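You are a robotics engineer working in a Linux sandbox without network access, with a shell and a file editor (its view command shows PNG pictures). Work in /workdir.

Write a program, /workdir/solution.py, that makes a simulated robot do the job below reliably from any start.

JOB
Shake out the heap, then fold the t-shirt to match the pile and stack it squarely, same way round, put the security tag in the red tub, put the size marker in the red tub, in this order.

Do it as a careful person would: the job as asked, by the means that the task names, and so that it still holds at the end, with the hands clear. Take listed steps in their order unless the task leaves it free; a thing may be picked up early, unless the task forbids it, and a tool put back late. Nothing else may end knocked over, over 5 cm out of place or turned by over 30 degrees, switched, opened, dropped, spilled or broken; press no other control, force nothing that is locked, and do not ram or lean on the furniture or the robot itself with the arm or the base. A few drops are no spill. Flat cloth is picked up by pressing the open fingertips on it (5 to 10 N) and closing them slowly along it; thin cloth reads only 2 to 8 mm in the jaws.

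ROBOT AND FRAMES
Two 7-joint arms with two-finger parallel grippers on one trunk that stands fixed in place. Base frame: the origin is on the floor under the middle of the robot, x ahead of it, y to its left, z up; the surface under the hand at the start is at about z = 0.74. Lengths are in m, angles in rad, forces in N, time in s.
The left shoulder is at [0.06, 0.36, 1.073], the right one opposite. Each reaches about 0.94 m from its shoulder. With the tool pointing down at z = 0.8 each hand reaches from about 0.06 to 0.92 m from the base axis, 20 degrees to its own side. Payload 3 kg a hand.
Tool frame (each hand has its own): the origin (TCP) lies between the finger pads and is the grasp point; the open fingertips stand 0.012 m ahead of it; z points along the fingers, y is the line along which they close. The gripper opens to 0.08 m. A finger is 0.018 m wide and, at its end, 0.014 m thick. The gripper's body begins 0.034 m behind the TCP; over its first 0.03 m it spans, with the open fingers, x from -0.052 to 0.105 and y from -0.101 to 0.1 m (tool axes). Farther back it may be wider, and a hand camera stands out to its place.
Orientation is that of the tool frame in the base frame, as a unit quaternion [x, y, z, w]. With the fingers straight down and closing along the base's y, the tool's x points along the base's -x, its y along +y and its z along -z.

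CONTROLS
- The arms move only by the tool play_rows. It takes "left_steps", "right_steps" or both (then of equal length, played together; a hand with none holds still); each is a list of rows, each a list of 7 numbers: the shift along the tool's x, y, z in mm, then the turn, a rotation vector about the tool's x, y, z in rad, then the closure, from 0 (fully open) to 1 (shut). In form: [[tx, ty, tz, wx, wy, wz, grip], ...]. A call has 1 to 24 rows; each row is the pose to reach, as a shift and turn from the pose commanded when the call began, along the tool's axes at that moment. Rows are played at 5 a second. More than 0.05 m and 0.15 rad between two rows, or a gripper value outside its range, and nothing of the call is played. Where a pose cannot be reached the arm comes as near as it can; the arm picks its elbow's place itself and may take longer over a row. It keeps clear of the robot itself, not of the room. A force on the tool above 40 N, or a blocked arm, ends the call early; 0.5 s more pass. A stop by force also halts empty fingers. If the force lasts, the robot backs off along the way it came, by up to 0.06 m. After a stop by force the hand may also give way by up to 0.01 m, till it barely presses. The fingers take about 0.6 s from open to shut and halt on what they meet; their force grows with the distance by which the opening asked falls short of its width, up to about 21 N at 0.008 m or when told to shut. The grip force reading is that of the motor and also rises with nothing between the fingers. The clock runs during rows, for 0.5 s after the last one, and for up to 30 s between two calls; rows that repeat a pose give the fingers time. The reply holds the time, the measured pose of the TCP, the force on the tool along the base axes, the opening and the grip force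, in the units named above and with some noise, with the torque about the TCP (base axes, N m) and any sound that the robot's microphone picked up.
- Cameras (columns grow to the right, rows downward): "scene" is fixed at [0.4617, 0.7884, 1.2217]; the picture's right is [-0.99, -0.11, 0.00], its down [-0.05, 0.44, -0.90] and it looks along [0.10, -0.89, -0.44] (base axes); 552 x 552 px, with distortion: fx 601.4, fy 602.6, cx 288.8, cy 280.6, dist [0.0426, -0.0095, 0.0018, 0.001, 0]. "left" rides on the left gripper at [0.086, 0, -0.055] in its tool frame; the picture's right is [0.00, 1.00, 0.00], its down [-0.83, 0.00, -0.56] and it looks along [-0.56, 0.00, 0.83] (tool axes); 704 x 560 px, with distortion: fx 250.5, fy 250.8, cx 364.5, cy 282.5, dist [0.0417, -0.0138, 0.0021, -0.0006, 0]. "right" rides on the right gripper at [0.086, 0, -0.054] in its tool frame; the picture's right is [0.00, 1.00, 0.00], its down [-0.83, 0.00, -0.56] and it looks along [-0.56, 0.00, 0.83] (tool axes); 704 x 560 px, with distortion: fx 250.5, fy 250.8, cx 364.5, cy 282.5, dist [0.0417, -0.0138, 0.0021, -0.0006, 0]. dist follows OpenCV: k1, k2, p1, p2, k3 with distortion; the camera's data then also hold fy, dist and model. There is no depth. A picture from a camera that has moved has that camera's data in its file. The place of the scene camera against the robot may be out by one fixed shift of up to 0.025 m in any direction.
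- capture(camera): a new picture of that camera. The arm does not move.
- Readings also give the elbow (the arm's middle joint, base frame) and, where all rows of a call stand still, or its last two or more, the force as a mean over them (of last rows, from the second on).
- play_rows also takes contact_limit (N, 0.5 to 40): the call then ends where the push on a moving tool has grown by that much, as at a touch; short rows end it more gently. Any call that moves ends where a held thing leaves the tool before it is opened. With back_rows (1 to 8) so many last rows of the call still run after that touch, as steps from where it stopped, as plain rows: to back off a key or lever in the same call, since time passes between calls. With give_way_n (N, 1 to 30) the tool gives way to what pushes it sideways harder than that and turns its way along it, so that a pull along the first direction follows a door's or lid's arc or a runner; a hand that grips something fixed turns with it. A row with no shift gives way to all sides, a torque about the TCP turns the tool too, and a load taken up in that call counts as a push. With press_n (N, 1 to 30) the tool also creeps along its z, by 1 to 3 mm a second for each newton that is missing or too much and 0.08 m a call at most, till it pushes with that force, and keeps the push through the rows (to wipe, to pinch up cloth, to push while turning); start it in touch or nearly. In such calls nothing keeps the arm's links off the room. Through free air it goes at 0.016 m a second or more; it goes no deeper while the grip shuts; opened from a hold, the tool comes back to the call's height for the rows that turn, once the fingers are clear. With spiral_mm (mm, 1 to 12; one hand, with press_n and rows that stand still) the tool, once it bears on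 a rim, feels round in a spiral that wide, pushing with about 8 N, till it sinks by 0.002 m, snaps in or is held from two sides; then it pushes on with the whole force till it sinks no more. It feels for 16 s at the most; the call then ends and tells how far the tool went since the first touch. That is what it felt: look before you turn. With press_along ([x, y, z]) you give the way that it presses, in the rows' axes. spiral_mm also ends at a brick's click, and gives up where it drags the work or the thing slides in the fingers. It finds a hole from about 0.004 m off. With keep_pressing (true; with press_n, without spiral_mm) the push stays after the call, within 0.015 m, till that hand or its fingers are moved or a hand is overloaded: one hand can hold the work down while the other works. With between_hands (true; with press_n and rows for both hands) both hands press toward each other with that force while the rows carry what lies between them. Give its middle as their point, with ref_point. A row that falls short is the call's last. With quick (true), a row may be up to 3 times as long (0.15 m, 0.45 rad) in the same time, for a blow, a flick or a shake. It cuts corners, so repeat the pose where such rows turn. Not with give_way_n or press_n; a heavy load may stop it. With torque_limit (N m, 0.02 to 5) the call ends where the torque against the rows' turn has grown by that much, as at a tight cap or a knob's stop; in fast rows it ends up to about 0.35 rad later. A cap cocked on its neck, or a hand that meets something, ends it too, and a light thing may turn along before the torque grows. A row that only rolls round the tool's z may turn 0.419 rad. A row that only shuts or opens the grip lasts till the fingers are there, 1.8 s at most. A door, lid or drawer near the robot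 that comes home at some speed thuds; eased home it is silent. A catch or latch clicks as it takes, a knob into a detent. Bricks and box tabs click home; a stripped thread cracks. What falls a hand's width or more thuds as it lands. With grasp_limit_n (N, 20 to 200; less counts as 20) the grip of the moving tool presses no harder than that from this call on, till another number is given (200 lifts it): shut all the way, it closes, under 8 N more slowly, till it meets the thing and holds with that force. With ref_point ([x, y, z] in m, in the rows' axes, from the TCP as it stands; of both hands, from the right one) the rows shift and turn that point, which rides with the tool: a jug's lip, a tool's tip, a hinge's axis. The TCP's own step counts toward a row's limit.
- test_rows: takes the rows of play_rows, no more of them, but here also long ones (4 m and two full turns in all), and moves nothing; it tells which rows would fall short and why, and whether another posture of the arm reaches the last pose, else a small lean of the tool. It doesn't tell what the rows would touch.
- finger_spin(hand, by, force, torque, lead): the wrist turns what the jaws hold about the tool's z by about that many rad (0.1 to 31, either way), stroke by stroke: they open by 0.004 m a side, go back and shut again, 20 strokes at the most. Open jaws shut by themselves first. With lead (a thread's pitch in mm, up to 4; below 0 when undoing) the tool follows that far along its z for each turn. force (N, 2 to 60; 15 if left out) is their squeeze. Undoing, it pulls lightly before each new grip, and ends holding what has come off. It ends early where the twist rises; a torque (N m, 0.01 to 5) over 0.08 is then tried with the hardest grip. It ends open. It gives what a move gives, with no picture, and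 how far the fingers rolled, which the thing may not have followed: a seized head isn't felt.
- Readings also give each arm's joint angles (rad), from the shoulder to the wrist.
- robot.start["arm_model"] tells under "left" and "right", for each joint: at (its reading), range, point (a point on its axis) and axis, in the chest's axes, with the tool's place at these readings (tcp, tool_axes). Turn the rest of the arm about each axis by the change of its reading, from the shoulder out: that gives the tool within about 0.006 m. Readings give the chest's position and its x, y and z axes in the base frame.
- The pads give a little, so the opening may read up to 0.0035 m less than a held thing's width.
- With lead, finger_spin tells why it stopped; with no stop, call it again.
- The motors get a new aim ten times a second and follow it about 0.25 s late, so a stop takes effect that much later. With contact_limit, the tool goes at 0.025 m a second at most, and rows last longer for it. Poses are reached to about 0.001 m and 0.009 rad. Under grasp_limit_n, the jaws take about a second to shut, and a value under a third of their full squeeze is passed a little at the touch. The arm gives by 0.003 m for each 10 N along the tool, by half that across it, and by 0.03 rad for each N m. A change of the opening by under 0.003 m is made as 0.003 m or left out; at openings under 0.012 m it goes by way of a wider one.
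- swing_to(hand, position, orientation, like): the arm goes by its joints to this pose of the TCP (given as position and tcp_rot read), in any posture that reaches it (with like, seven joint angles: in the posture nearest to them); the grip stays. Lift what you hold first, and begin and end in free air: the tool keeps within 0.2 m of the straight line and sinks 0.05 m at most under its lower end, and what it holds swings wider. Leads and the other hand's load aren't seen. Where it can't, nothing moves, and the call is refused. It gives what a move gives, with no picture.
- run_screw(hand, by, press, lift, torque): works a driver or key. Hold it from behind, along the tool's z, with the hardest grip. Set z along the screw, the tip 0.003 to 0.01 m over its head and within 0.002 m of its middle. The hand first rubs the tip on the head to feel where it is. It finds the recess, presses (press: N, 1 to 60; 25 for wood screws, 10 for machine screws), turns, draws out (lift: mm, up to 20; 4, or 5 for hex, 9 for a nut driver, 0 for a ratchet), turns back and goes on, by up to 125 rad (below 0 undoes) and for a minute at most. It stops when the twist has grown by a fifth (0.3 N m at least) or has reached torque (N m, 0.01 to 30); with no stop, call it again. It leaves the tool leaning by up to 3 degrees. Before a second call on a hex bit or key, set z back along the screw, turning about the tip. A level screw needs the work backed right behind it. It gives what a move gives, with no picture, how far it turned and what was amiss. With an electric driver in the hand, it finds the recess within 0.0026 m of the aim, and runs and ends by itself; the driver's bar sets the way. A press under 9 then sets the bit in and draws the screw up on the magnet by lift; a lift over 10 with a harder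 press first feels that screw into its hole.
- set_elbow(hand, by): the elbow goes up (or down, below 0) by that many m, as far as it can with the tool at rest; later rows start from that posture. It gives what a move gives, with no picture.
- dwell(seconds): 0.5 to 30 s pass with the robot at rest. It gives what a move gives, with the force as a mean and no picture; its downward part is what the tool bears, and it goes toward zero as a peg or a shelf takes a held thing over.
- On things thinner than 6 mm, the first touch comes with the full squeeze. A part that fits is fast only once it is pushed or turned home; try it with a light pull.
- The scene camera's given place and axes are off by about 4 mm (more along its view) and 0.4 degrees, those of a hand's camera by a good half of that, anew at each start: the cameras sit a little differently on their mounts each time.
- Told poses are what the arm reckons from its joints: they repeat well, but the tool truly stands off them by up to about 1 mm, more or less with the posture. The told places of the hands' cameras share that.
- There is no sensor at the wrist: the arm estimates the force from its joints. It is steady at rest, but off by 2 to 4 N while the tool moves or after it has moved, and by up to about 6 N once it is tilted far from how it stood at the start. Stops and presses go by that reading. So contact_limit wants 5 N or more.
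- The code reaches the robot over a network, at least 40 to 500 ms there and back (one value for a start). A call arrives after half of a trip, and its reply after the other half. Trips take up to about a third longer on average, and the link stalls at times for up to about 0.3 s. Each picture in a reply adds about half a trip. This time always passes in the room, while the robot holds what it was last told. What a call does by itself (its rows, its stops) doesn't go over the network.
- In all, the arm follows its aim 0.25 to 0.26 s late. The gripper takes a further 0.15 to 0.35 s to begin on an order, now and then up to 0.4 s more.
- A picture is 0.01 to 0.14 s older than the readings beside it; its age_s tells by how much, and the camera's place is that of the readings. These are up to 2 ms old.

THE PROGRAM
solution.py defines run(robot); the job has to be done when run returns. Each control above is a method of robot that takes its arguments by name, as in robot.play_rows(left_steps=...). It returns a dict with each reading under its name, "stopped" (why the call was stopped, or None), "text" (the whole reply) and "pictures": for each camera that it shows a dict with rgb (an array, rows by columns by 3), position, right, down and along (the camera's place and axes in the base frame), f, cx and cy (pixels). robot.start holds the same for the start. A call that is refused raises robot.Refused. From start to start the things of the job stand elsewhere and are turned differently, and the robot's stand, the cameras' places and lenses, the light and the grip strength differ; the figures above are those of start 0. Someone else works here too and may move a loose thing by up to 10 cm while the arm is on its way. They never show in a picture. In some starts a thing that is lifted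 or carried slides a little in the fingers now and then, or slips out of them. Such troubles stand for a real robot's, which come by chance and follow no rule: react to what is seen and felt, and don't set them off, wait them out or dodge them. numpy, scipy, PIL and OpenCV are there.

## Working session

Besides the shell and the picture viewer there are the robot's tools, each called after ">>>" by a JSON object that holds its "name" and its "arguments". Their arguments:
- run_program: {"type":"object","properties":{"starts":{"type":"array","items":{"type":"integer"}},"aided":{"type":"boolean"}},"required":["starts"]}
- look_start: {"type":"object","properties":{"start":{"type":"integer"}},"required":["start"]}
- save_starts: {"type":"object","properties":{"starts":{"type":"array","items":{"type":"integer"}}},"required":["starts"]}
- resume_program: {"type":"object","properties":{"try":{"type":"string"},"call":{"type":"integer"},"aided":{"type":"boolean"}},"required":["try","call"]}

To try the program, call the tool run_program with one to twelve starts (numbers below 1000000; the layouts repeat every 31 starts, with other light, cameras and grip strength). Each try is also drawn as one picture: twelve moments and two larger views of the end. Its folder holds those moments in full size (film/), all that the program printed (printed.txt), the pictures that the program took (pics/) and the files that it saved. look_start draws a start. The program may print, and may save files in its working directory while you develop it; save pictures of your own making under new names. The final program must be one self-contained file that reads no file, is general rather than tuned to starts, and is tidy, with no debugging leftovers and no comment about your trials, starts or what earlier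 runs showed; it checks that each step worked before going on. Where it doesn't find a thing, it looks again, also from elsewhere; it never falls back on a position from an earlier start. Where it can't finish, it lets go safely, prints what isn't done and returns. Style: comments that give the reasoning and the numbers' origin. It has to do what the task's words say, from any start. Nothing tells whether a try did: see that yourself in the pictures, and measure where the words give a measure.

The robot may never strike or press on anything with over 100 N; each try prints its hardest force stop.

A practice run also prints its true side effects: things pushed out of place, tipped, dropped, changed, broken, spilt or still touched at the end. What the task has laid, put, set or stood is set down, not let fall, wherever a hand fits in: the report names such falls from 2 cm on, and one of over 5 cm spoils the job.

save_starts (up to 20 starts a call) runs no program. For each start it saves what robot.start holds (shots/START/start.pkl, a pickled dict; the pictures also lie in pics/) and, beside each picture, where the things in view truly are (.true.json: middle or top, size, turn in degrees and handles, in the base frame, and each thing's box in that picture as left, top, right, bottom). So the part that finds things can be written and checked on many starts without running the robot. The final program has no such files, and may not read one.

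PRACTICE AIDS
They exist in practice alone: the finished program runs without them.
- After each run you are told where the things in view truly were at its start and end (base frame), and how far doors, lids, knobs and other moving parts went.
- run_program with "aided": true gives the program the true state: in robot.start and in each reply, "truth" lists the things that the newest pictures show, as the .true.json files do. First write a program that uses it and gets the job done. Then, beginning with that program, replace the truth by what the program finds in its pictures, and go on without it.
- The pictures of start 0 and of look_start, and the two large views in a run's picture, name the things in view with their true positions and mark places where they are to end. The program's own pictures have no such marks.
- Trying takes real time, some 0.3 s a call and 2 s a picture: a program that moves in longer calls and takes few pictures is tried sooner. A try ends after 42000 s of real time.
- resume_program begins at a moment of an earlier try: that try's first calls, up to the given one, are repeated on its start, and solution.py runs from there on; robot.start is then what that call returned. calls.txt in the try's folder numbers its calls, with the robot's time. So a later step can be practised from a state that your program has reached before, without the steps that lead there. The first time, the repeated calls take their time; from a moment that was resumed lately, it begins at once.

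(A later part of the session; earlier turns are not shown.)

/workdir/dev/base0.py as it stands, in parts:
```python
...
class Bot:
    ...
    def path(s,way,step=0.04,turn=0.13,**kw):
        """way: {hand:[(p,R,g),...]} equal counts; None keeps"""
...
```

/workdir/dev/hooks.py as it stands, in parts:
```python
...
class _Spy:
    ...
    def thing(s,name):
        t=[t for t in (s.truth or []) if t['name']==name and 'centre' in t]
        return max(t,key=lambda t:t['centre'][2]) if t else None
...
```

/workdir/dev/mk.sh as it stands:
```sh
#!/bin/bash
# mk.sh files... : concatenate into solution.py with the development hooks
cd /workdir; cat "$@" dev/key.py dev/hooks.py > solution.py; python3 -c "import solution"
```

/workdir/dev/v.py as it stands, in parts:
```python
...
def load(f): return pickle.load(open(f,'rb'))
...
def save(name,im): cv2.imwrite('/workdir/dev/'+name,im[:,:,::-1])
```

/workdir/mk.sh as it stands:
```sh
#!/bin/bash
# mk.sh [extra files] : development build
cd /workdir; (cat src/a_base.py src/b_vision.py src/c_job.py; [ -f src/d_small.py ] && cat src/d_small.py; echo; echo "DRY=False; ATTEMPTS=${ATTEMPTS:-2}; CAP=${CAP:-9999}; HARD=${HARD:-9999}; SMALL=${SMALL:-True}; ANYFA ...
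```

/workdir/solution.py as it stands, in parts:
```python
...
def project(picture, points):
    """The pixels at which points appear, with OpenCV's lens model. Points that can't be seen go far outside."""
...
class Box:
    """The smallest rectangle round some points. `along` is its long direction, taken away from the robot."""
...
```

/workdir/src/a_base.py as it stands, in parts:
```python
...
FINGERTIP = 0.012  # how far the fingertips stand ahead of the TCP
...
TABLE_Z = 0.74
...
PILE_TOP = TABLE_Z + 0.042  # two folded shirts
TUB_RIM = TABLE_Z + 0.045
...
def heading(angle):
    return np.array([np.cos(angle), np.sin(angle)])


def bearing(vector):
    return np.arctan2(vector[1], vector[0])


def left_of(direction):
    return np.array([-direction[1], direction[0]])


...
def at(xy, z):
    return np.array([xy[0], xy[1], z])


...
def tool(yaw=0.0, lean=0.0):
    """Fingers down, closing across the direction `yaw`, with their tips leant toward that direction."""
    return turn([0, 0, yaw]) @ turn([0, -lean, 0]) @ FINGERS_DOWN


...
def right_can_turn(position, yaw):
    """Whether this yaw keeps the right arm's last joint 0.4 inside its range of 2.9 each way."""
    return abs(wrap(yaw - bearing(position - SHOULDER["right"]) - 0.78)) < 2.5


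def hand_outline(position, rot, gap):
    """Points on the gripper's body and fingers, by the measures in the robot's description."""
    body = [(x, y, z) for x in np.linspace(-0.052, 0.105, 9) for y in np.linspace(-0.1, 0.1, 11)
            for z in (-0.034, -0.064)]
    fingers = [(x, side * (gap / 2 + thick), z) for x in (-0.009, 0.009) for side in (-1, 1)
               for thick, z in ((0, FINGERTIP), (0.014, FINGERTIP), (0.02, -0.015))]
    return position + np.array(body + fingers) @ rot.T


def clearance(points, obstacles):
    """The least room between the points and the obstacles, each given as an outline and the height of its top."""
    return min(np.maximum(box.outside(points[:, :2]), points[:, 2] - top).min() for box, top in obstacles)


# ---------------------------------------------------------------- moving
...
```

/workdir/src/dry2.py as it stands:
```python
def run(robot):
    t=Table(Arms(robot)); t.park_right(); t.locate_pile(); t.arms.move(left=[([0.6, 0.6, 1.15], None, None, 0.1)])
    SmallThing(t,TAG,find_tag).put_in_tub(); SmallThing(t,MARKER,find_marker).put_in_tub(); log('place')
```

```bash
cd /workdir; cat src/z_dev.py | head -120; for s in 22 181 17; do echo == $s; grep -n -B2 -A1 -i "stop" runs/049_start$s/moves.txt | head -12 | cut -c1-400; done; sed -n 30,36p runs/049_start22/moves.txt | cut -c1-400
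```

```text
# ---- development hooks (not part of the final program) ----
import pickle as _pk, time as _tm, builtins as _bi
PILES={0: [0.577, 0.088], 1: [0.571, 0.076], 2: [0.576, 0.022], 3: [0.576, 0.174], 4: [0.567, 0.143], 5: [0.583, 0.071], 6: [0.582, 0.057], 7: [0.571, 0.037], 8: [0.588, 0.135], 9: [0.578, 0.186], 10: [0.557, 0.06], 11: [0.579, 0.122], 12: [0.569, 0.121], 13: [0.583, -0.065], 14: [0.582, -0.05], 15: [0.57, 0.149], 16: [0.571, 0.157], 17: [0.594, 0.162], 18: [0.586, 0.181], 19: [0.582, 0.079], 20: [0.587, 0.129], 21: [0.571, 0.152], 22: [0.58, 0.161], 23: [0.617, 0.004], 24: [0.562, 0.152], 25: [0.578, 0.12], 26: [0.58, 0.041], 27: [0.575, 0.213], 28: [0.577, 0.066], 29: [0.577, 0.168], 30: [0.563, 0.09]}
_T0=_tm.time(); _NOW={'t':0.0,'n':0,'truth':None,'shirt':None,'pile':None}
def log(*a):
    with open('log.txt','a') as f: _bi.print(f"[{_NOW['t']:6.1f}s c{_NOW['n']} r{_tm.time()-_T0:.0f}]",*a,file=f)
def _thing(name):
    t=[t for t in (_NOW['truth'] or []) if t['name']==name and 'centre' in t]
    return max(t,key=lambda t:t['centre'][2]) if t else None
def T_pile():
    t=_thing('folded blue t-shirt'); return t and (t['centre'][:2],round(np.radians(t['yaw']+90),3))
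def T_thing(n): t=_thing(n); return t and (t["centre"],t.get("yaw"))
def T_shirt(): return _NOW['shirt'] and _NOW['shirt']['centre']
def _C(): t=_NOW['shirt']; return np.array(t['own_corners']+[t['neck']])[:,:2]
def T_what(p):
    if not _NOW['shirt']: return '?'
    D=length(_C()-p); o=np.argsort(D)
    return '/'.join(f"{['h0','h1','s2','s3','n'][k]}:{int(D[k]*100)}" for k in o[:3] if k==o[0] or D[k]<0.08)
def T_face():
    if not _NOW['shirt']: return '?'
    C=_C(); v=C[4]-C[:2].mean(0); return ('h0-left' if left_of(v)@(C[0]-C[1])>0 else 'h0-right')+f" neck {C[4]}"
def VARIANT(job): v=VARS.get(_NOW.get('start'),3); return v if isinstance(v,int) else 3
def T_now(): return _NOW["t"]
def T_force(what):
    if VARS.get(_NOW.get('start'))==what:
        del VARS[_NOW['start']]; raise Mishap('forced '+what)
def T_cap():
    if _NOW['t']>CAP: raise RuntimeError('cap')
def T_snap(arms,txt):
    arms.look('scene'); t=_thing('blue t-shirt'); log(txt,t and {k:t[k] for k in (('own_corners','neck','corners','top_z') if txt=='end' else ('own_corners',))})
def _which(start):
    t=[t for t in start.get('truth') or [] if t['name']=='folded blue t-shirt']
    if not t: return None
    c=max(t,key=lambda t:t['centre'][2])['centre'][:2]
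    return min(PILES,key=lambda k:length(np.array(PILES[k])-c))
class _Spy:
    def __init__(s,robot): s._r=robot; s.start=robot.start; s.Refused=robot.Refused; s._k=0; _NOW['start']=_which(robot.start); _NOW['truth']=robot.start.get('truth'); _NOW['shirt']=_thing('blue t-shirt')
    def __getattr__(s,name):
        fn=getattr(s._r,name)
        def call(**kw):
            if _NOW['t']>HARD: raise RuntimeError('hard cap')
            r=fn(**kw); _NOW['t']=r.get('time',_NOW['t']); _NOW['n']+=1
            if name=='capture':
                s._k+=1; cam=kw['camera']; _NOW['truth']=r.get('truth'); t=_thing('blue t-shirt'); _NOW['shirt']=t or _NOW['shirt']
                _pk.dump(dict(r['pictures'][cam],truth=r.get('truth'),state={k:v for k,v in r.items() if k not in('pictures','truth','text')}),open(f'p{s._k:02d}_{cam}.pkl','wb'))
                log('picture',s._k,cam,*([f"open {t['lies_open']} top {t['top_z']}"] if t else []))
            elif name in('play_rows','swing_to'):
                o={k:v for k,v in kw.items() if not k.endswith('_steps') and k not in('press_along','orientation','like','position')}
                with open('moves.txt','a') as f:
                    _bi.print(_NOW['n'],r['time'],o,*[f"| {h[0]} n{len(kw.get(h+'_steps',''))} {r[h+'_position']} gap {r[h+'_finger_gap']} F {r[h+'_contact_force']} q {r[h+'_joint angles']}" for h in('left','right') if h+'_steps' in kw or kw.get('hand')==h],file=f)
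                    extra=[l for l in r['text'].split('\n') if not l.startswith(('left_','right_','time','chest')) and 'allow a turn' not in l]
                    if extra: _bi.print('     ',extra,file=f)
                if r['stopped']: log('STOP',r['stopped'][:110])
            return r
        return call
_run=run
def run(robot):
    import traceback
    open('t0.txt','w').write(_tm.ctime())
    try: _run(_Spy(robot))
    except Exception: log(traceback.format_exc()); _bi.print('EXC',traceback.format_exc()[-250:])
== 22
21-32 43.1 {'quick': True} | r n9 [0.589, -0.0014, 0.8087] gap 0.0426 F [-1.0, -1.0, 0.3] q [-0.017, 0.791, 0.593, 1.815, -0.099, 0.71, -1.689]
22-33 45.9 {'contact_limit': 10} | r n8 [0.5902, -0.0022, 0.7695] gap 0.0426 F [-0.7, 0.2, -1.2] q [0.023, 0.862, 0.548, 1.792, -0.136, 0.651, -1.677]
23:      ["stopped in row 8 (right hand): the force on the tool changed by as much as was asked; the commanded pose now lies on the row's line, as far along as the tool got"]
24-34 48.8 {'quick': True} | r n11 [0.6041, -0.0117, 0.9989] gap 0.0426 F [-0.4, 0.8, -0.5] q [0.326, 0.503, 0.312, 1.543, -0.176, 1.325, -0.129]
--
27-40 54.9 {'quick': True} | r n9 [0.5888, -0.0006, 0.8075] gap 0.0426 F [-1.0, 0.0, 0.4] q [-0.08, 0.827, 0.665, 1.813, -0.201, 0.714, -1.644]
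28-41 57.7 {'contact_limit': 10} | r n8 [0.5902, -0.0021, 0.7689] gap 0.0426 F [-0.4, 1.0, 3.2] q [-0.042, 0.894, 0.614, 1.794, -0.236, 0.649, -1.634]
29:      ["stopped in row 8 (right hand): the force on the tool changed by as much as was asked; the commanded pose now lies on the row's line, as far along as the tool got"]
30-42 60.6 {'quick': True} | r n11 [0.6052, -0.0116, 0.999] gap 0.0426 F [-1.1, 0.3, 0.0] q [0.269, 0.518, 0.386, 1.532, -0.211, 1.335, -0.112]
--
33-48 66.3 {'quick': True} | r n9 [0.5896, -0.0018, 0.8081] gap 0.0426 F [-1.2, -1.0, -0.4] q [-0.147, 0.871, 0.738, 1.803, -0.295, 0.74, -1.607]
34-49 69.0 {'contact_limit': 10} | r n8 [0.589, -0.0013, 0.7698] gap 0.0426 F [-0.5, 0.9, 0.8] q [-0.101, 0.932, 0.682, 1.782, -0.332, 0.682, -1.593]
== 181
8-13 16.4 {'quick': True} | r n5 [0.522, -0.118, 0.8064] gap 0.071 F [0.4, -3.0, 0.0] q [0.326, 0.414, 0.14, 2.309, -0.143, 0.426, -0.682]
9-14 19.3 {'contact_limit': 10} | r n8 [0.5224, -0.1174, 0.7623] gap 0.071 F [1.4, -0.4, 3.4] q [0.353, 0.529, 0.108, 2.279, -0.18, 0.335, -0.651]
10:      ["stopped in row 8 (right hand): the force on the tool changed by as much as was asked; the commanded pose now lies on the row's line, as far along as the tool got"]
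11-15 21.7 {'quick': True} | r n8 [0.6075, -0.1312, 0.9996] gap 0.071 F [1.2, -1.2, 1.3] q [0.305, 0.314, 0.122, 1.805, -0.112, 1.22, -0.332]
== 17
21-32 39.1 {'quick': True} | r n8 [0.5585, -0.0244, 0.8056] gap 0.0426 F [-0.5, -0.1, 0.2] q [0.192, 0.616, 0.396, 2.004, -0.407, 0.593, -1.295]
22-33 41.9 {'contact_limit': 10} | r n8 [0.5581, -0.024, 0.7624] gap 0.0426 F [-0.8, 0.1, 0.1] q [0.229, 0.71, 0.347, 1.976, -0.454, 0.522, -1.258]
23:      ["stopped in row 8 (right hand): the force on the tool changed by as much as was asked; the commanded pose now lies on the row's line, as far along as the tool got"]
24-34 44.8 {'quick': True} | r n11 [0.6203, -0.0066, 1.0002] gap 0.0426 F [-1.1, -0.8, -0.8] q [0.372, 0.557, 0.264, 1.445, -0.178, 1.365, -0.136]
42 60.6 {'quick': True} | r n11 [0.6052, -0.0116, 0.999] gap 0.0426 F [-1.1, 0.3, 0.0] q [0.269, 0.518, 0.386, 1.532, -0.211, 1.335, -0.112]
44 62.0 {'quick': True} | r n2 [0.6031, -0.0081, 0.9999] gap 0.0426 F [-1.1, -0.1, -0.5] q [0.281, 0.513, 0.382, 1.536, -0.225, 1.333, -0.087]
46 63.5 {'quick': True} | r n3 [0.6371, 0.0474, 0.9292] gap 0.0426 F [-0.3, -0.7, -0.2] q [0.389, 0.801, 0.349, 1.243, -0.283, 1.346, -0.044]
48 66.3 {'quick': True} | r n9 [0.5896, -0.0018, 0.8081] gap 0.0426 F [-1.2, -1.0, -0.4] q [-0.147, 0.871, 0.738, 1.803, -0.295, 0.74, -1.607]
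49 69.0 {'contact_limit': 10} | r n8 [0.589, -0.0013, 0.7698] gap 0.0426 F [-0.5, 0.9, 0.8] q [-0.101, 0.932, 0.682, 1.782, -0.332, 0.682, -1.593]
      ["stopped in row 8 (right hand): the force on the tool changed by as much as was asked; the commanded pose now lies on the row's line, as far along as the tool got"]
50 71.9 {'quick': True} | r n11 [0.604, -0.0109, 0.9998] gap 0.0426 F [-0.6, 0.4, -0.2] q [0.213, 0.522, 0.459, 1.545, -0.257, 1.33, -0.08]
```

View /workdir/runs/049_start22/film.png

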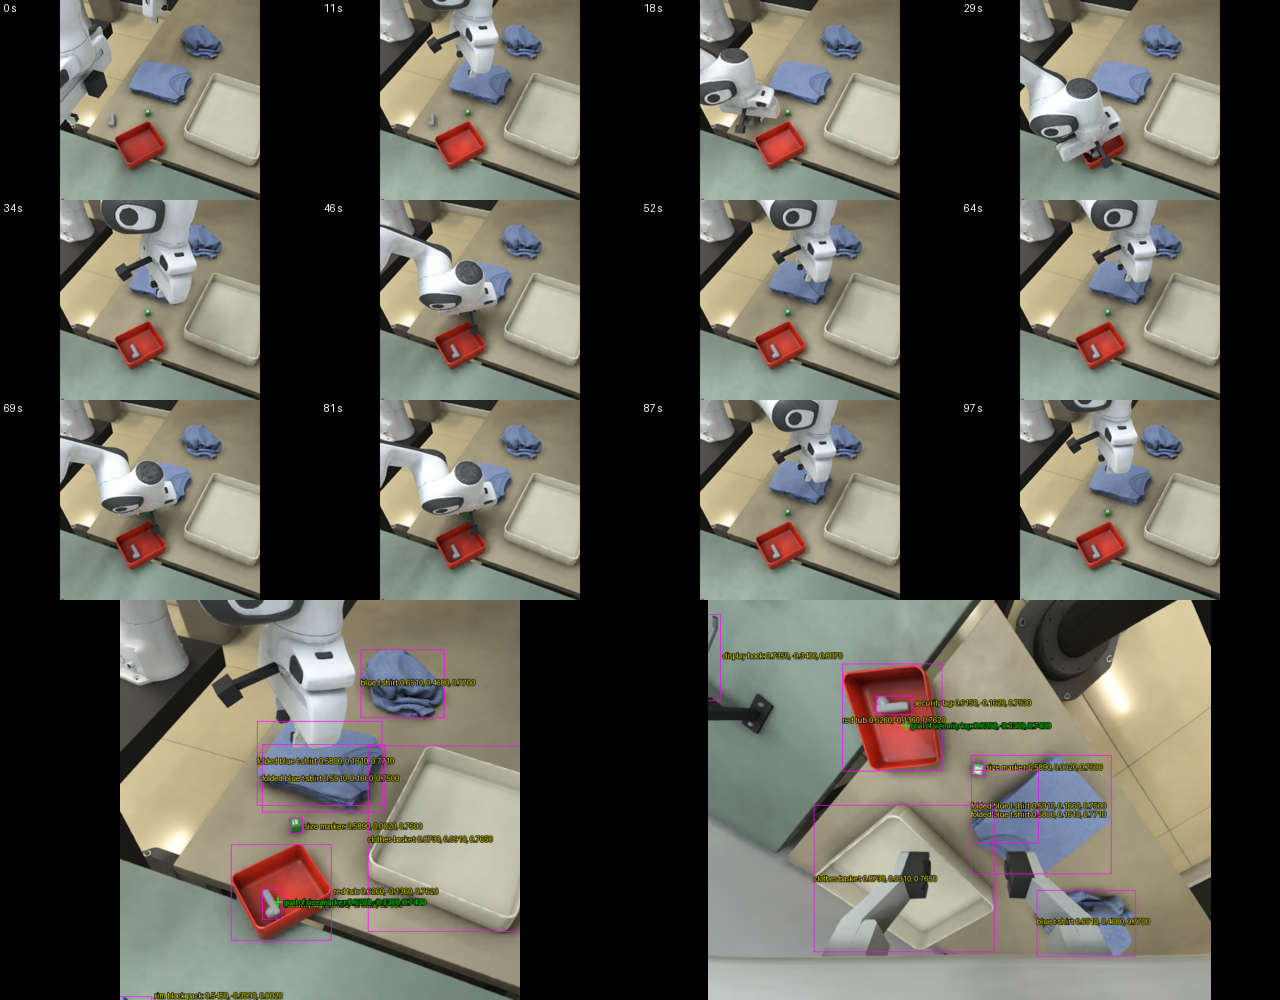

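```bash
cd /workdir; ls runs/049_start22/film; for s in 181 17 189 197 25; do echo == $s; grep "contact_limit" runs/049_start$s/moves.txt | cut -c1-130; done; python3 - <<'E'
from PIL import Image
import glob
fs=sorted(glob.glob('runs/049_start22/film/*'))
ims=[Image.open(fs[i]) for i in (5,8)]
print([i.size for i in ims])
W=sum(i.width for i in ims); o=Image.new('RGB',(W,ims[0].height)); x=0
for i in ims: o.paste(i,(x,0)); x+=i.width
o=o.resize((o.width*3//2,o.height*3//2)); o.save('dev/o.png')
E
```

```text
00_0s.png
01_11s.png
02_18s.png
03_29s.png
04_34s.png
05_46s.png
06_52s.png
07_64s.png
08_69s.png
09_81s.png
10_87s.png
11_97s.png
== 181
14 19.3 {'contact_limit': 10} | r n8 [0.5224, -0.1174, 0.7623] gap 0.071 F [1.4, -0.4, 3.4] q [0.353, 0.529, 0.108, 2.279, -0.18, 
22 30.5 {'contact_limit': 10} | r n8 [0.5221, -0.1184, 0.7555] gap 0.071 F [-0.5, 0.3, 3.0] q [0.314, 0.55, 0.136, 2.274, -0.227, 
27 41.1 {'contact_limit': 10} | r n8 [0.6502, -0.1471, 0.7629] gap 0.0496 F [-1.0, -0.8, 0.1] q [0.162, 0.733, 0.182, 1.873, -0.21
41 60.6 {'contact_limit': 10} | r n8 [0.5152, -0.184, 0.7556] gap 0.0416 F [-0.2, -0.9, 0.8] q [0.164, 0.501, 0.157, 2.382, -0.297
46 71.8 {'contact_limit': 10} | r n8 [0.6343, -0.1713, 0.7632] gap 0.0195 F [0.7, -0.9, 1.5] q [0.134, 0.684, 0.175, 1.967, -0.23,
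== 17
14 16.4 {'contact_limit': 10} | r n8 [0.4512, -0.0743, 0.7562] gap 0.0441 F [-1.0, 0.7, 0.2] q [0.414, 0.496, 0.166, 2.396, -0.297
19 26.6 {'contact_limit': 10} | r n8 [0.6467, -0.06, 0.7623] gap 0.0117 F [-0.7, 1.2, -0.4] q [0.223, 0.819, 0.265, 1.726, -0.323,
33 41.9 {'contact_limit': 10} | r n8 [0.5581, -0.024, 0.7624] gap 0.0426 F [-0.8, 0.1, 0.1] q [0.229, 0.71, 0.347, 1.976, -0.454, 
41 52.7 {'contact_limit': 10} | r n8 [0.5576, -0.0245, 0.7557] gap 0.0426 F [-0.7, -1.1, 0.4] q [0.208, 0.731, 0.367, 1.965, -0.49
46 62.8 {'contact_limit': 10} | r n8 [0.6951, -0.0596, 0.7631] gap 0.0195 F [0.5, -0.7, 0.5] q [0.367, 0.906, 0.089, 1.515, -0.113
== 189
14 16.6 {'contact_limit': 10} | r n8 [0.5323, -0.0547, 0.757] gap 0.0429 F [-0.2, 1.1, 0.1] q [0.384, 0.62, 0.168, 2.128, -0.239, 
19 26.1 {'contact_limit': 10} | r n8 [0.6308, -0.0599, 0.7633] gap 0.0117 F [-0.5, 1.2, -1.5] q [0.253, 0.777, 0.237, 1.798, -0.29
33 41.2 {'contact_limit': 10} | r n8 [0.5502, -0.1217, 0.7565] gap 0.0427 F [-0.8, -1.5, -1.7] q [0.463, 0.579, -0.009, 2.197, 0.0
38 51.2 {'contact_limit': 10} | r n8 [0.6702, -0.0577, 0.7625] gap 0.0196 F [-1.6, -0.4, -2.4] q [0.417, 0.848, 0.047, 1.628, -0.0
== 197
12 15.5 {'contact_limit': 10} | r n8 [0.5161, -0.1921, 0.7556] gap 0.0429 F [1.4, 0.6, 1.5] q [0.234, 0.492, 0.091, 2.395, -0.185,
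17 26.3 {'contact_limit': 10} | r n8 [0.6309, -0.1242, 0.7628] gap 0.0116 F [-0.5, -0.9, -0.1] q [0.248, 0.707, 0.14, 1.916, -0.17
31 43.6 {'contact_limit': 10} | r n8 [0.5377, -0.1061, 0.755] gap 0.0426 F [1.0, 0.1, 0.5] q [0.227, 0.595, 0.223, 2.196, -0.337, 
36 54.9 {'contact_limit': 10} | r n8 [0.6701, -0.133, 0.7626] gap 0.0195 F [0.1, -0.9, 3.5] q [0.403, 0.775, -0.047, 1.773, 0.054,
== 25
12 18.9 {'contact_limit': 10} | r n8 [0.4772, -0.0342, 0.7555] gap 0.07 F [-1.0, -0.1, 0.0] q [0.443, 0.567, 0.182, 2.243, -0.286,
17 30.2 {'contact_limit': 10} | r n8 [0.6382, -0.1446, 0.7632] gap 0.0496 F [-1.4, -0.4, -0.1] q [0.122, 0.716, 0.227, 1.918, -0.2
31 50.3 {'contact_limit': 10} | r n8 [0.5177, -0.127, 0.7552] gap 0.0437 F [-1.0, -0.9, 0.1] q [0.473, 0.532, -0.002, 2.302, 0.0, 
36 62.4 {'contact_limit': 10} | r n8 [0.6401, -0.1164, 0.7625] gap 0.0196 F [0.4, 0.8, 0.3] q [0.155, 0.747, 0.241, 1.862, -0.295,
[(640, 400), (640, 400)]
```

View /workdir/dev/o.png

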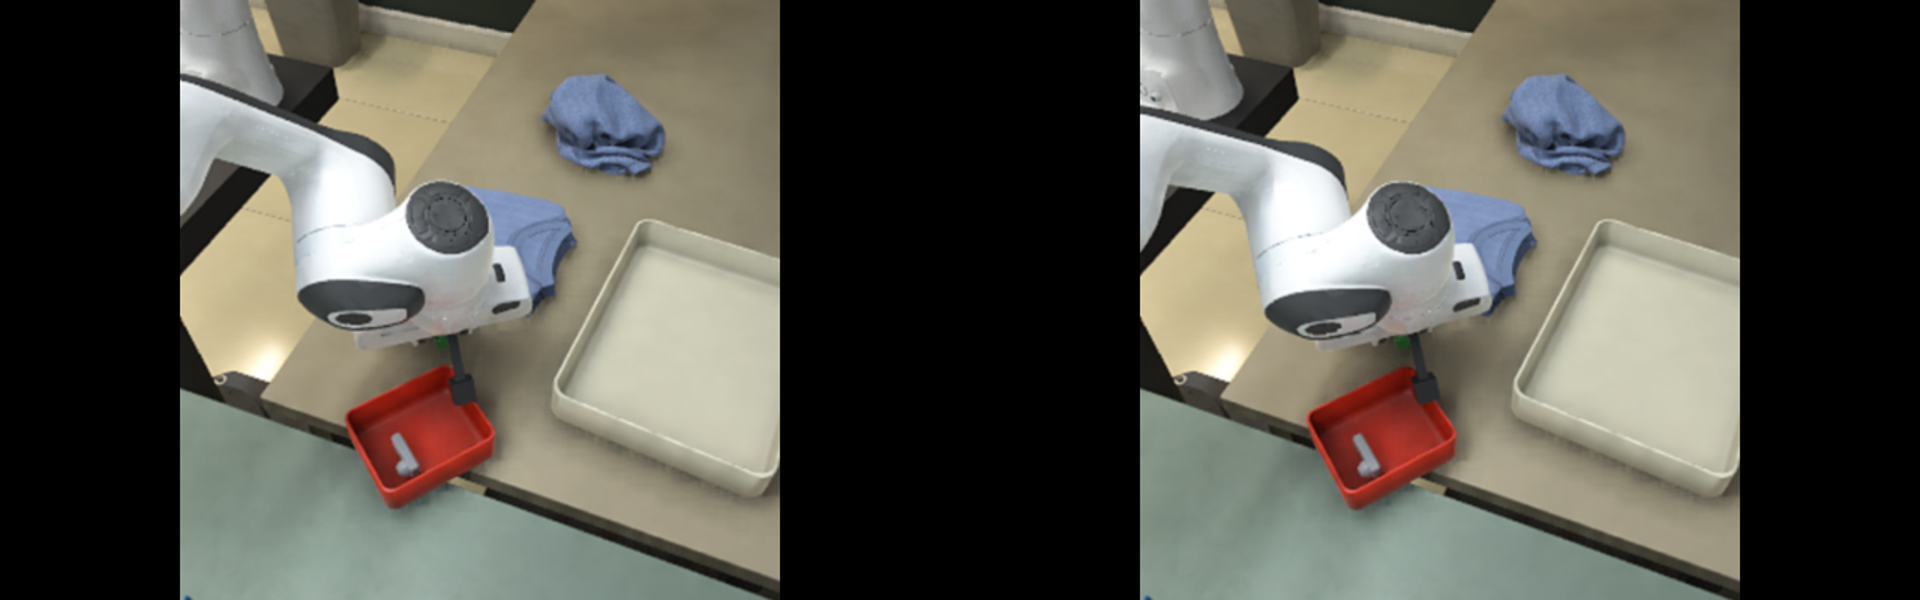

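```bash
cd /workdir; sed -n 1,60p src/b_vision.py; ls runs/048_start180/*scene*; ls shots | head -40
```

```text
# ---------------------------------------------------------------- seeing


def project(picture, points):
    """The pixels at which points appear, with OpenCV's lens model. Points that can't be seen go far outside."""
    offset = np.asarray(points, float) - picture["position"]
    depth = offset @ picture["along"]
    x = offset @ picture["right"] / np.maximum(depth, 1e-3)
    y = offset @ picture["down"] / np.maximum(depth, 1e-3)
    k1, k2, p1, p2, k3 = picture["dist"]
    r2 = np.minimum(x * x + y * y, 3.6)  # the picture's corners; farther out the polynomial folds back
    radial = 1 + k1 * r2 + k2 * r2 ** 2 + k3 * r2 ** 3
    u = picture["f"] * (x * radial + 2 * p1 * x * y + p2 * (r2 + 2 * x * x)) + picture["cx"]
    v = picture["fy"] * (y * radial + p1 * (r2 + 2 * y * y) + 2 * p2 * x * y) + picture["cy"]
    return np.where(((depth > 0.01) & (r2 < 3.6))[..., None], np.stack([u, v], -1), -1e4)


class TopView:
    """A picture redrawn as a map of the level plane at height z, so that lengths and angles can be read off."""

    def __init__(self, picture, centre, half, z=TABLE_Z + 0.004, cell=0.002, angle=0.0):
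        self.cell = cell
        self.axes = np.array([heading(angle), left_of(heading(angle))])
        steps = [np.arange(-h, h, cell) for h in half]
        self.xy = centre + np.stack(np.meshgrid(*steps, indexing="ij"), -1) @ self.axes
        points = np.concatenate([self.xy, np.full(self.xy.shape[:2] + (1,), z)], -1)
        uv = project(picture, points).astype(np.float32)
        self.rgb = cv2.remap(picture["rgb"], uv[..., 0], uv[..., 1], cv2.INTER_LINEAR).astype(np.float32)
        self.seen = ((uv > 1) & (uv < np.array(picture["rgb"].shape[1::-1]) - 2)).all(-1)

    def channels(self):
        return np.moveaxis(cv2.GaussianBlur(self.rgb, (0, 0), 0.7), -1, 0)

    def blue(self):
        """Shirt cloth. Ratios of colours hold in any light; the 20 keeps the grain of black parts out."""
        r, g, b = self.channels()
        return ((b - r) / (b + r + 20) > 0.03) & (b > 1.08 * g)

    def region(self, corners):
        cells = (corners - self.xy[0, 0]) @ self.axes.T / self.cell
        mask = np.zeros(self.xy.shape[:2], np.uint8)
        return cv2.fillConvexPoly(mask, cv2.convexHull(np.round(cells[:, ::-1]).astype(np.int32)), 1) > 0

    def blobs(self, mask, least):
        """The mask's connected patches of at least this area, the largest first."""
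        mask = cv2.morphologyEx(mask.astype(np.uint8), cv2.MORPH_OPEN, np.ones((3, 3), np.uint8))
        count, labels, stats, _ = cv2.connectedComponentsWithStats(mask)
        order = sorted(range(1, count), key=lambda k: -stats[k, cv2.CC_STAT_AREA])
        return [labels == k for k in order if stats[k, cv2.CC_STAT_AREA] * self.cell ** 2 >= least]


class Box:
    """The smallest rectangle round some points. `along` is its long direction, taken away from the robot."""

    def __init__(self, points):
        centre, size, degrees = cv2.minAreaRect(points.astype(np.float32))
        self.centre, self.centroid = np.array(centre), points.mean(0)
        along = heading(np.radians(degrees) + (np.pi / 2 if size[1] > size[0] else 0))
runs/048_start180/p20_scene.pkl
runs/048_start180/p21_scene.pkl
runs/048_start180/p22_scene.pkl
runs/048_start180/p25_scene.pkl
0
1
10
11
12
13
14
15
16
17
18
19
2
20
21
22
23
24
25
26
27
28
29
3
30
31
32
33
34
35
36
37
38
39
4
5
6
7
8
9
```

```bash
cd /workdir; cat > dev/handshape.py <<'E'
import sys,pickle,glob,numpy as np,cv2
sys.path.insert(0,'.')
import solution as S
from scipy.spatial.transform import Rotation as R
from itertools import product
def box(xs,ys,zs):
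    c=np.array(list(product(xs,ys,zs))); return [(c[i],c[j]) for i in range(8) for j in range(i) if (c[i]!=c[j]).sum()==1]
E=[(e,(255,0,0)) for e in box((-0.03,0.03),(-0.101,0.101),(-0.034,-0.064))]+[(e,(0,255,0)) for e in box((0.065,0.105),(-0.02,0.02),(-0.034,-0.064))]
tiles=[]
def add(p,st):
    for h in('left','right'):
        P=np.array(st[h+'_position']);Q=R.from_quat(st[h+'_tcp_rot']).as_matrix()
        c=S.project(p,P-0.04*Q[:,2]); H,W=p['rgb'].shape[:2]
        if not(70<c[0]<W-70 and 60<c[1]<H-60): continue
        k=3; im=cv2.resize(p['rgb'],None,fx=k,fy=k,interpolation=cv2.INTER_CUBIC)
        for (a,b),col in E:
            u=[tuple(((S.project(p,P+Q@q)+.5)*k).astype(int).tolist()) for q in(a,b)]; cv2.line(im,*u,col,1)
        im=cv2.copyMakeBorder(im,300,300,300,300,0); x,y=(c*k).astype(int)+300
        tiles.append(im[y-200:y+200,x-250:x+250])
for f in sorted(glob.glob('runs/048_*/p*_scene.pkl')):
    p=pickle.load(open(f,'rb'))
    if p['state']['right_position'][2]<0.9: add(p,p['state'])
tiles=tiles[::2][:9]
cv2.imwrite('dev/o.png',np.vstack([np.hstack(tiles[i:i+3]) for i in range(0,len(tiles)//3*3,3)])[...,::-1])
E
python3 dev/handshape.py; grep -h "contact_limit': 10" -A1 runs/0[34]*/moves.txt | grep -B1 stopped | grep contact_limit | cut -c1-100; grep -h "contact_limit': 10" runs/0[34]*/moves.txt | wc -l
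```

```text
74 111.5 {'contact_limit': 10} | r n8 [0.6018, -0.1993, 0.7808] gap 0.0198 F [0.1, -0.4, 2.2] q [0.0
201 426.7 {'contact_limit': 10} | r n8 [0.6641, -0.0397, 0.7794] gap 0.0196 F [0.4, 0.0, -1.7] q [0.
33 41.9 {'contact_limit': 10} | r n8 [0.5581, -0.024, 0.7624] gap 0.0426 F [-0.8, 0.1, 0.1] q [0.229
14 19.3 {'contact_limit': 10} | r n8 [0.5224, -0.1174, 0.7623] gap 0.071 F [1.4, -0.4, 3.4] q [0.353
33 45.9 {'contact_limit': 10} | r n8 [0.5902, -0.0022, 0.7695] gap 0.0426 F [-0.7, 0.2, -1.2] q [0.0
41 57.7 {'contact_limit': 10} | r n8 [0.5902, -0.0021, 0.7689] gap 0.0426 F [-0.4, 1.0, 3.2] q [-0.0
49 69.0 {'contact_limit': 10} | r n8 [0.589, -0.0013, 0.7698] gap 0.0426 F [-0.5, 0.9, 0.8] q [-0.10
57 80.5 {'contact_limit': 10} | r n8 [0.5893, -0.002, 0.7697] gap 0.0426 F [-0.1, -0.7, 0.9] q [-0.1
65 92.2 {'contact_limit': 10} | r n8 [0.5896, -0.002, 0.7696] gap 0.0426 F [-3.0, -0.3, 4.7] q [-0.1
109Traceback (most recent call last):
  File "/workdir/dev/handshape.py", line 22, in <module>
    if p['state']['right_position'][2]<0.9: add(p,p['state'])
       ~~~~~~~~~~^^^^^^^^^^^^^^^^^^
KeyError: 'right_position'
```

View /workdir/dev/o.png

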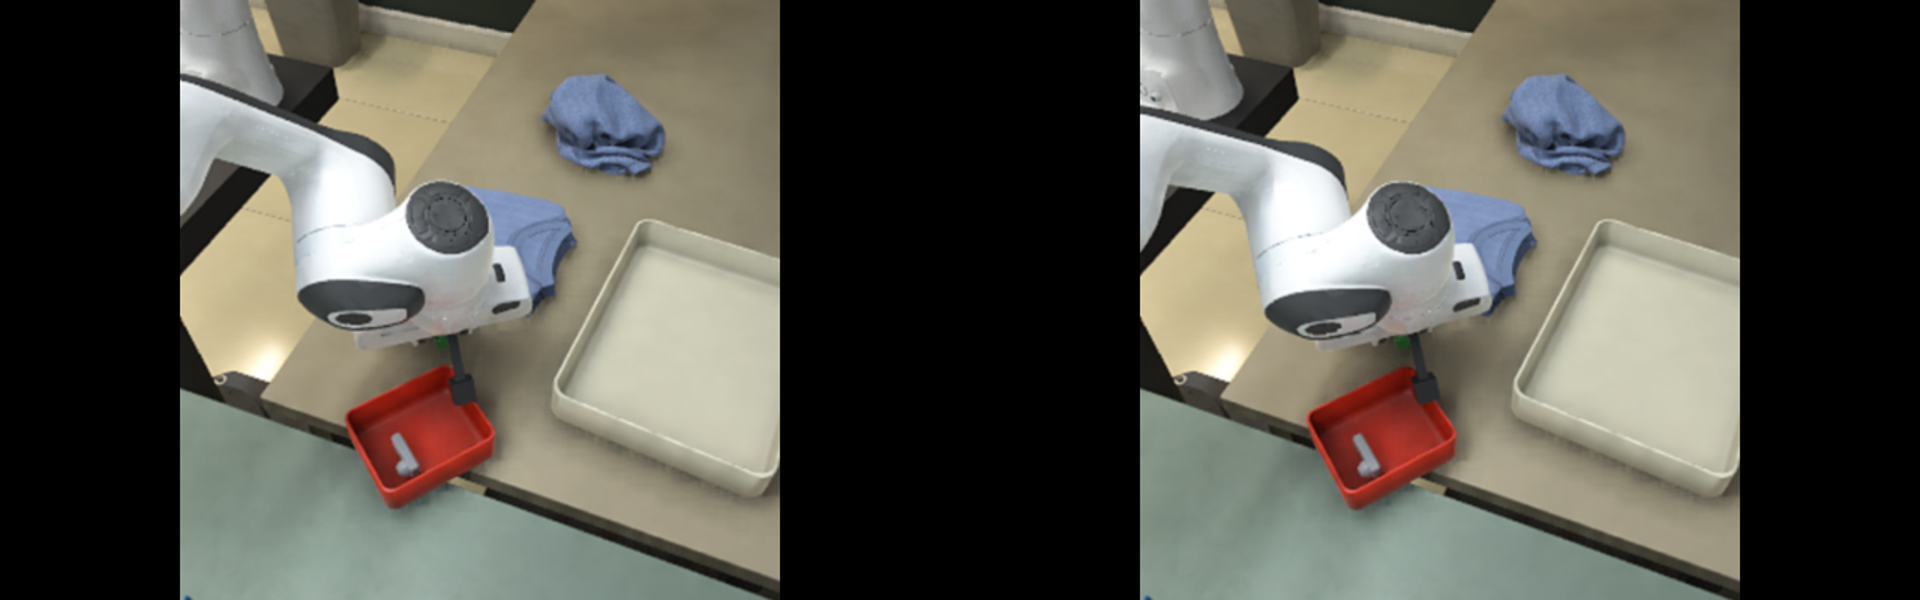

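```bash
cd /workdir; python3 - <<'E'
s=open('dev/handshape.py').read()
a=s.index("for f in sorted"); b=s.index("cv2.imwrite")
s=s[:a]+"""for f in sorted(glob.glob('shots/*/start.pkl')):
    st=pickle.load(open(f,'rb')); add(st['pictures']['scene'],st)
print(len(tiles)); tiles=tiles[::2][:9]
"""+s[b:]
open('dev/handshape.py','w').write(s)
E
python3 dev/handshape.py
```

```text
47
```

View /workdir/dev/o.png

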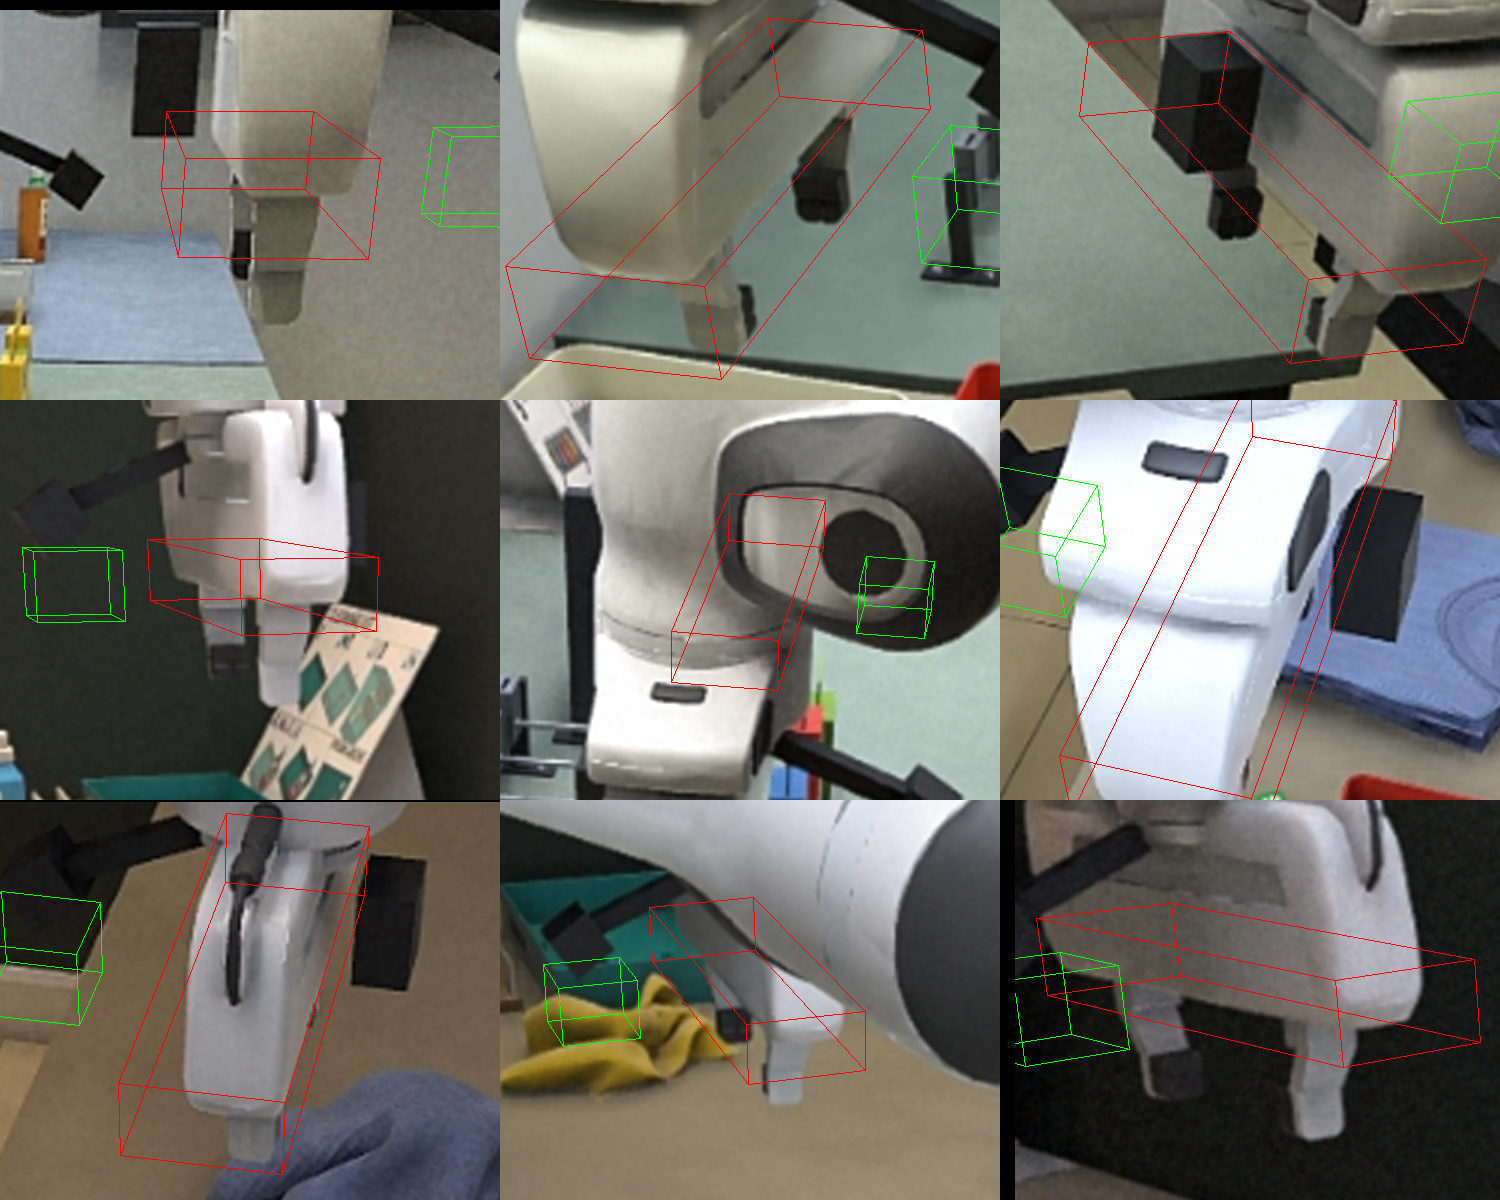

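```bash
cd /workdir; python3 - <<'E'
s=open('src/a_base.py').read()
a=s.index('def hand_outline'); b=s.index('def clearance')
s=s[:a]+'''def hand_outline(position, rot, gap):
    """Points on the gripper, by the measures in the robot's description.

    Its body is a bar along the closing line. Only the camera, and a box opposite it, stand out to the sides.
    """
    body = [(side * x, y, z) for side in (-1, 1) for x, z in ((0.02, -0.034), (0.03, -0.064))
            for y in np.linspace(-0.101, 0.101, 15)]
    fittings = list(product((-0.052, 0.07, 0.105), (-0.02, 0.02), [-0.05]))
    fingers = [(x, side * (gap / 2 + thick), z) for x in (-0.009, 0.009) for side in (-1, 1)
               for thick, z in ((0, FINGERTIP), (0.014, FINGERTIP), (0.02, -0.015))]
    return position + np.array(body + fittings + fingers) @ rot.T


'''+s[b:]
open('src/a_base.py','w').write(s)
E
./mk.sh src/dry2.py; cat > dev/room.py <<'E'
import sys,json,glob,numpy as np
sys.path.insert(0,'.')
from solution import *
def B(t,sz=None):
    a=np.radians(t['yaw']); s=sz or t['size']; c=np.array(t['centre'][:2])
    return Box(np.array([c+i*s[0]/2*heading(a)+j*s[1]/2*left_of(heading(a)) for i in(-1,1) for j in(-1,1)]))
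for L in range(31):
    T={}
    for f in glob.glob(f'shots/{L}/**/*.true.json',recursive=True)+glob.glob(f'shots/{L+31}/**/*.true.json',recursive=True):
        d=json.load(open(f)); d=d if isinstance(d,list) else d.get('things',d)
        for t in d:
            if 'centre' in t and (t['name'] not in T or t['centre'][2]>T[t['name']]['centre'][2]): T[t['name']]=t
    try: pile,tub,tag,mk=[B(T[n]) for n in('folded blue t-shirt','red tub','security tag','size marker')]
    except KeyError as e: print(L,'missing',e); continue
    out=[]
    for thing,oth in((tag,[(mk,0.765)]),(mk,[])):
        others=[(pile,PILE_TOP+0.04),(tub,TUB_RIM)]+oth; ch=[]
        for q in range(4):
            yaw=bearing(thing.along)+q*np.pi/2; w=thing.long if q%2 else thing.wide; gap=min(w+0.022,.08)
            for lean in(0,0.2,-0.2,0.35,-0.35):
                spot=at(thing.centre,TABLE_Z+FINGERTIP+0.004+0.005*abs(lean))
                if right_can_turn(spot,yaw):
                    P=hand_outline(spot,tool(yaw,lean),gap); r=clearance(P,others)
                    ch.append((min(r,0.01)-0.15*w-0.01*abs(lean),round(w,3),lean,[int(1000*clearance(P,[o])) for o in others]))
        out.append(max(ch)[1:])
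    print(L,out)
E
python3 dev/room.py
```

```text
0 [(0.018, -0.2, [4, 1, 6]), (0.02, 0, [46, 21])]
1 [(0.05, 0, [17, 20, 25]), (0.02, 0, [17, 9])]
2 [(0.018, 0, [58, 9, 25]), (0.02, 0.2, [15, 9])]
3 [(0.05, 0, [10, 12, 16]), (0.02, 0.2, [82, 9])]
4 [(0.018, 0.2, [0, 0, 11]), (0.02, 0.35, [4, 2])]
5 [(0.018, 0, [79, 21, 25]), (0.02, 0.2, [35, 9])]
6 [(0.018, 0, [20, 10, 27]), (0.02, 0, [13, 25])]
7 [(0.018, 0.2, [82, 8, 21]), (0.02, 0, [132, 21])]
8 [(0.018, 0, [14, 27, 25]), (0.02, 0, [112, 23])]
9 [(0.018, 0.2, [9, 9, 38]), (0.02, 0, [95, 11])]
10 [(0.018, 0, [4, 5, 6]), (0.02, 0.35, [4, 17])]
11 [(0.018, 0.2, [158, 9, 37]), (0.02, 0.2, [21, 9])]
12 [(0.018, 0, [50, 34, 30]), (0.02, 0, [133, 19])]
13 [(0.05, -0.35, [6, 1, 17]), (0.02, 0, [26, 5])]
14 [(0.018, 0.2, [4, 1, 35]), (0.02, 0, [24, 18])]
15 [(0.018, -0.2, [12, 21, 5]), (0.02, 0, [40, 22])]
16 [(0.018, 0.2, [30, 9, 27]), (0.02, 0, [66, 27])]
17 [(0.018, 0, [86, 42, 28]), (0.02, 0, [7, 5])]
18 [(0.018, 0, [131, 17, 24]), (0.02, 0, [127, 51])]
19 [(0.018, 0.2, [17, 9, 21]), (0.02, 0.2, [46, 9])]
20 [(0.018, 0, [53, 21, 21]), (0.02, 0, [33, 10])]
21 [(0.05, 0, [48, 21, 25]), (0.02, 0, [27, 38])]
22 [(0.018, 0, [61, 21, 25]), (0.02, -0.35, [2, 1])]
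23 [(0.018, 0, [113, 21, 12]), (0.02, 0, [43, 17])]
24 [(0.05, 0, [16, 21, 21]), (0.02, 0, [24, 35])]
25 [(0.05, 0.2, [11, 28, 22]), (0.02, 0, [48, 8])]
26 [(0.05, 0, [4, 5, 26]), (0.02, 0, [26, 21])]
27 [(0.018, 0, [147, 28, 25]), (0.02, 0.2, [52, 9])]
28 [(0.018, 0, [27, 25, 25]), (0.02, 0, [129, 10])]
29 [(0.018, 0.2, [8, 9, 24]), (0.02, 0, [102, 27])]
30 [(0.018, 0, [89, 81, 7]), (0.02, 0, [37, 43])]
```

```bash
cd /workdir; python3 - <<'E'
s=open('dev/room.py').read()
s=s.replace("for q in range(4):","for q,off in product(range(4),(0,-0.25,0.25)):").replace("yaw=bearing(thing.along)+q*np.pi/2;","yaw=bearing(thing.along)+q*np.pi/2+off;")
s=s.replace("-0.01*abs(lean),round(w,3),lean,","-0.012*abs(lean)-0.5*w*abs(off),round(w,3),lean,off,")
open('dev/room.py','w').write(s)
E
python3 dev/room.py
```

```text
0 [(0.018, 0, 0.25, [3, 21, 3]), (0.02, 0, 0, [46, 21])]
1 [(0.05, 0, 0, [17, 20, 25]), (0.02, 0, 0, [17, 9])]
2 [(0.018, 0, 0, [58, 9, 25]), (0.02, 0.2, 0, [15, 9])]
3 [(0.05, 0, 0, [10, 12, 16]), (0.02, 0.2, 0, [82, 9])]
4 [(0.018, 0.2, 0, [0, 0, 11]), (0.02, 0.35, 0, [4, 2])]
5 [(0.018, 0, 0, [79, 21, 25]), (0.02, 0, -0.25, [25, 9])]
6 [(0.018, 0, 0, [20, 10, 27]), (0.02, 0, 0, [13, 25])]
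7 [(0.018, 0.2, 0, [82, 8, 21]), (0.02, 0, 0, [132, 21])]
8 [(0.018, 0, 0, [14, 27, 25]), (0.02, 0, 0, [112, 23])]
9 [(0.018, 0, 0.25, [11, 21, 25]), (0.02, 0, 0, [95, 11])]
10 [(0.018, 0, 0, [4, 5, 6]), (0.02, 0.2, -0.25, [13, 9])]
11 [(0.018, 0.2, 0, [158, 9, 37]), (0.02, 0.2, 0, [21, 9])]
12 [(0.018, 0, 0, [50, 34, 30]), (0.02, 0, 0, [133, 19])]
13 [(0.05, 0.2, 0, [5, 0, 21]), (0.02, 0, 0, [26, 5])]
14 [(0.018, 0.35, -0.25, [9, 11, 17]), (0.02, 0, 0, [24, 18])]
15 [(0.018, 0.2, 0.25, [26, 9, 14]), (0.02, 0, 0, [40, 22])]
16 [(0.018, 0, -0.25, [18, 11, 25]), (0.02, 0, 0, [66, 27])]
17 [(0.018, 0, 0, [86, 42, 28]), (0.02, 0, 0, [7, 5])]
18 [(0.018, 0, 0, [131, 17, 24]), (0.02, 0, 0, [127, 51])]
19 [(0.018, 0.2, 0, [17, 9, 21]), (0.02, 0, 0.25, [52, 16])]
20 [(0.018, 0, 0, [53, 21, 21]), (0.02, 0, 0, [33, 10])]
21 [(0.05, 0, 0, [48, 21, 25]), (0.02, 0, 0, [27, 38])]
22 [(0.018, 0, 0, [61, 21, 25]), (0.02, 0, -0.25, [2, 21])]
23 [(0.018, 0, 0, [113, 21, 12]), (0.02, 0, 0, [43, 17])]
24 [(0.05, 0, 0, [16, 21, 21]), (0.02, 0, 0, [24, 35])]
25 [(0.05, 0.2, 0, [11, 28, 22]), (0.02, 0, 0, [48, 8])]
26 [(0.05, 0, 0, [4, 5, 26]), (0.02, 0, 0, [26, 21])]
27 [(0.018, 0, 0, [147, 28, 25]), (0.02, 0.2, 0, [52, 9])]
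28 [(0.018, 0, 0, [27, 25, 25]), (0.02, 0, 0, [129, 10])]
29 [(0.018, 0.2, 0, [8, 9, 24]), (0.02, 0, 0, [102, 27])]
30 [(0.018, 0, 0.25, [89, 84, 14]), (0.02, 0, 0, [37, 43])]
```

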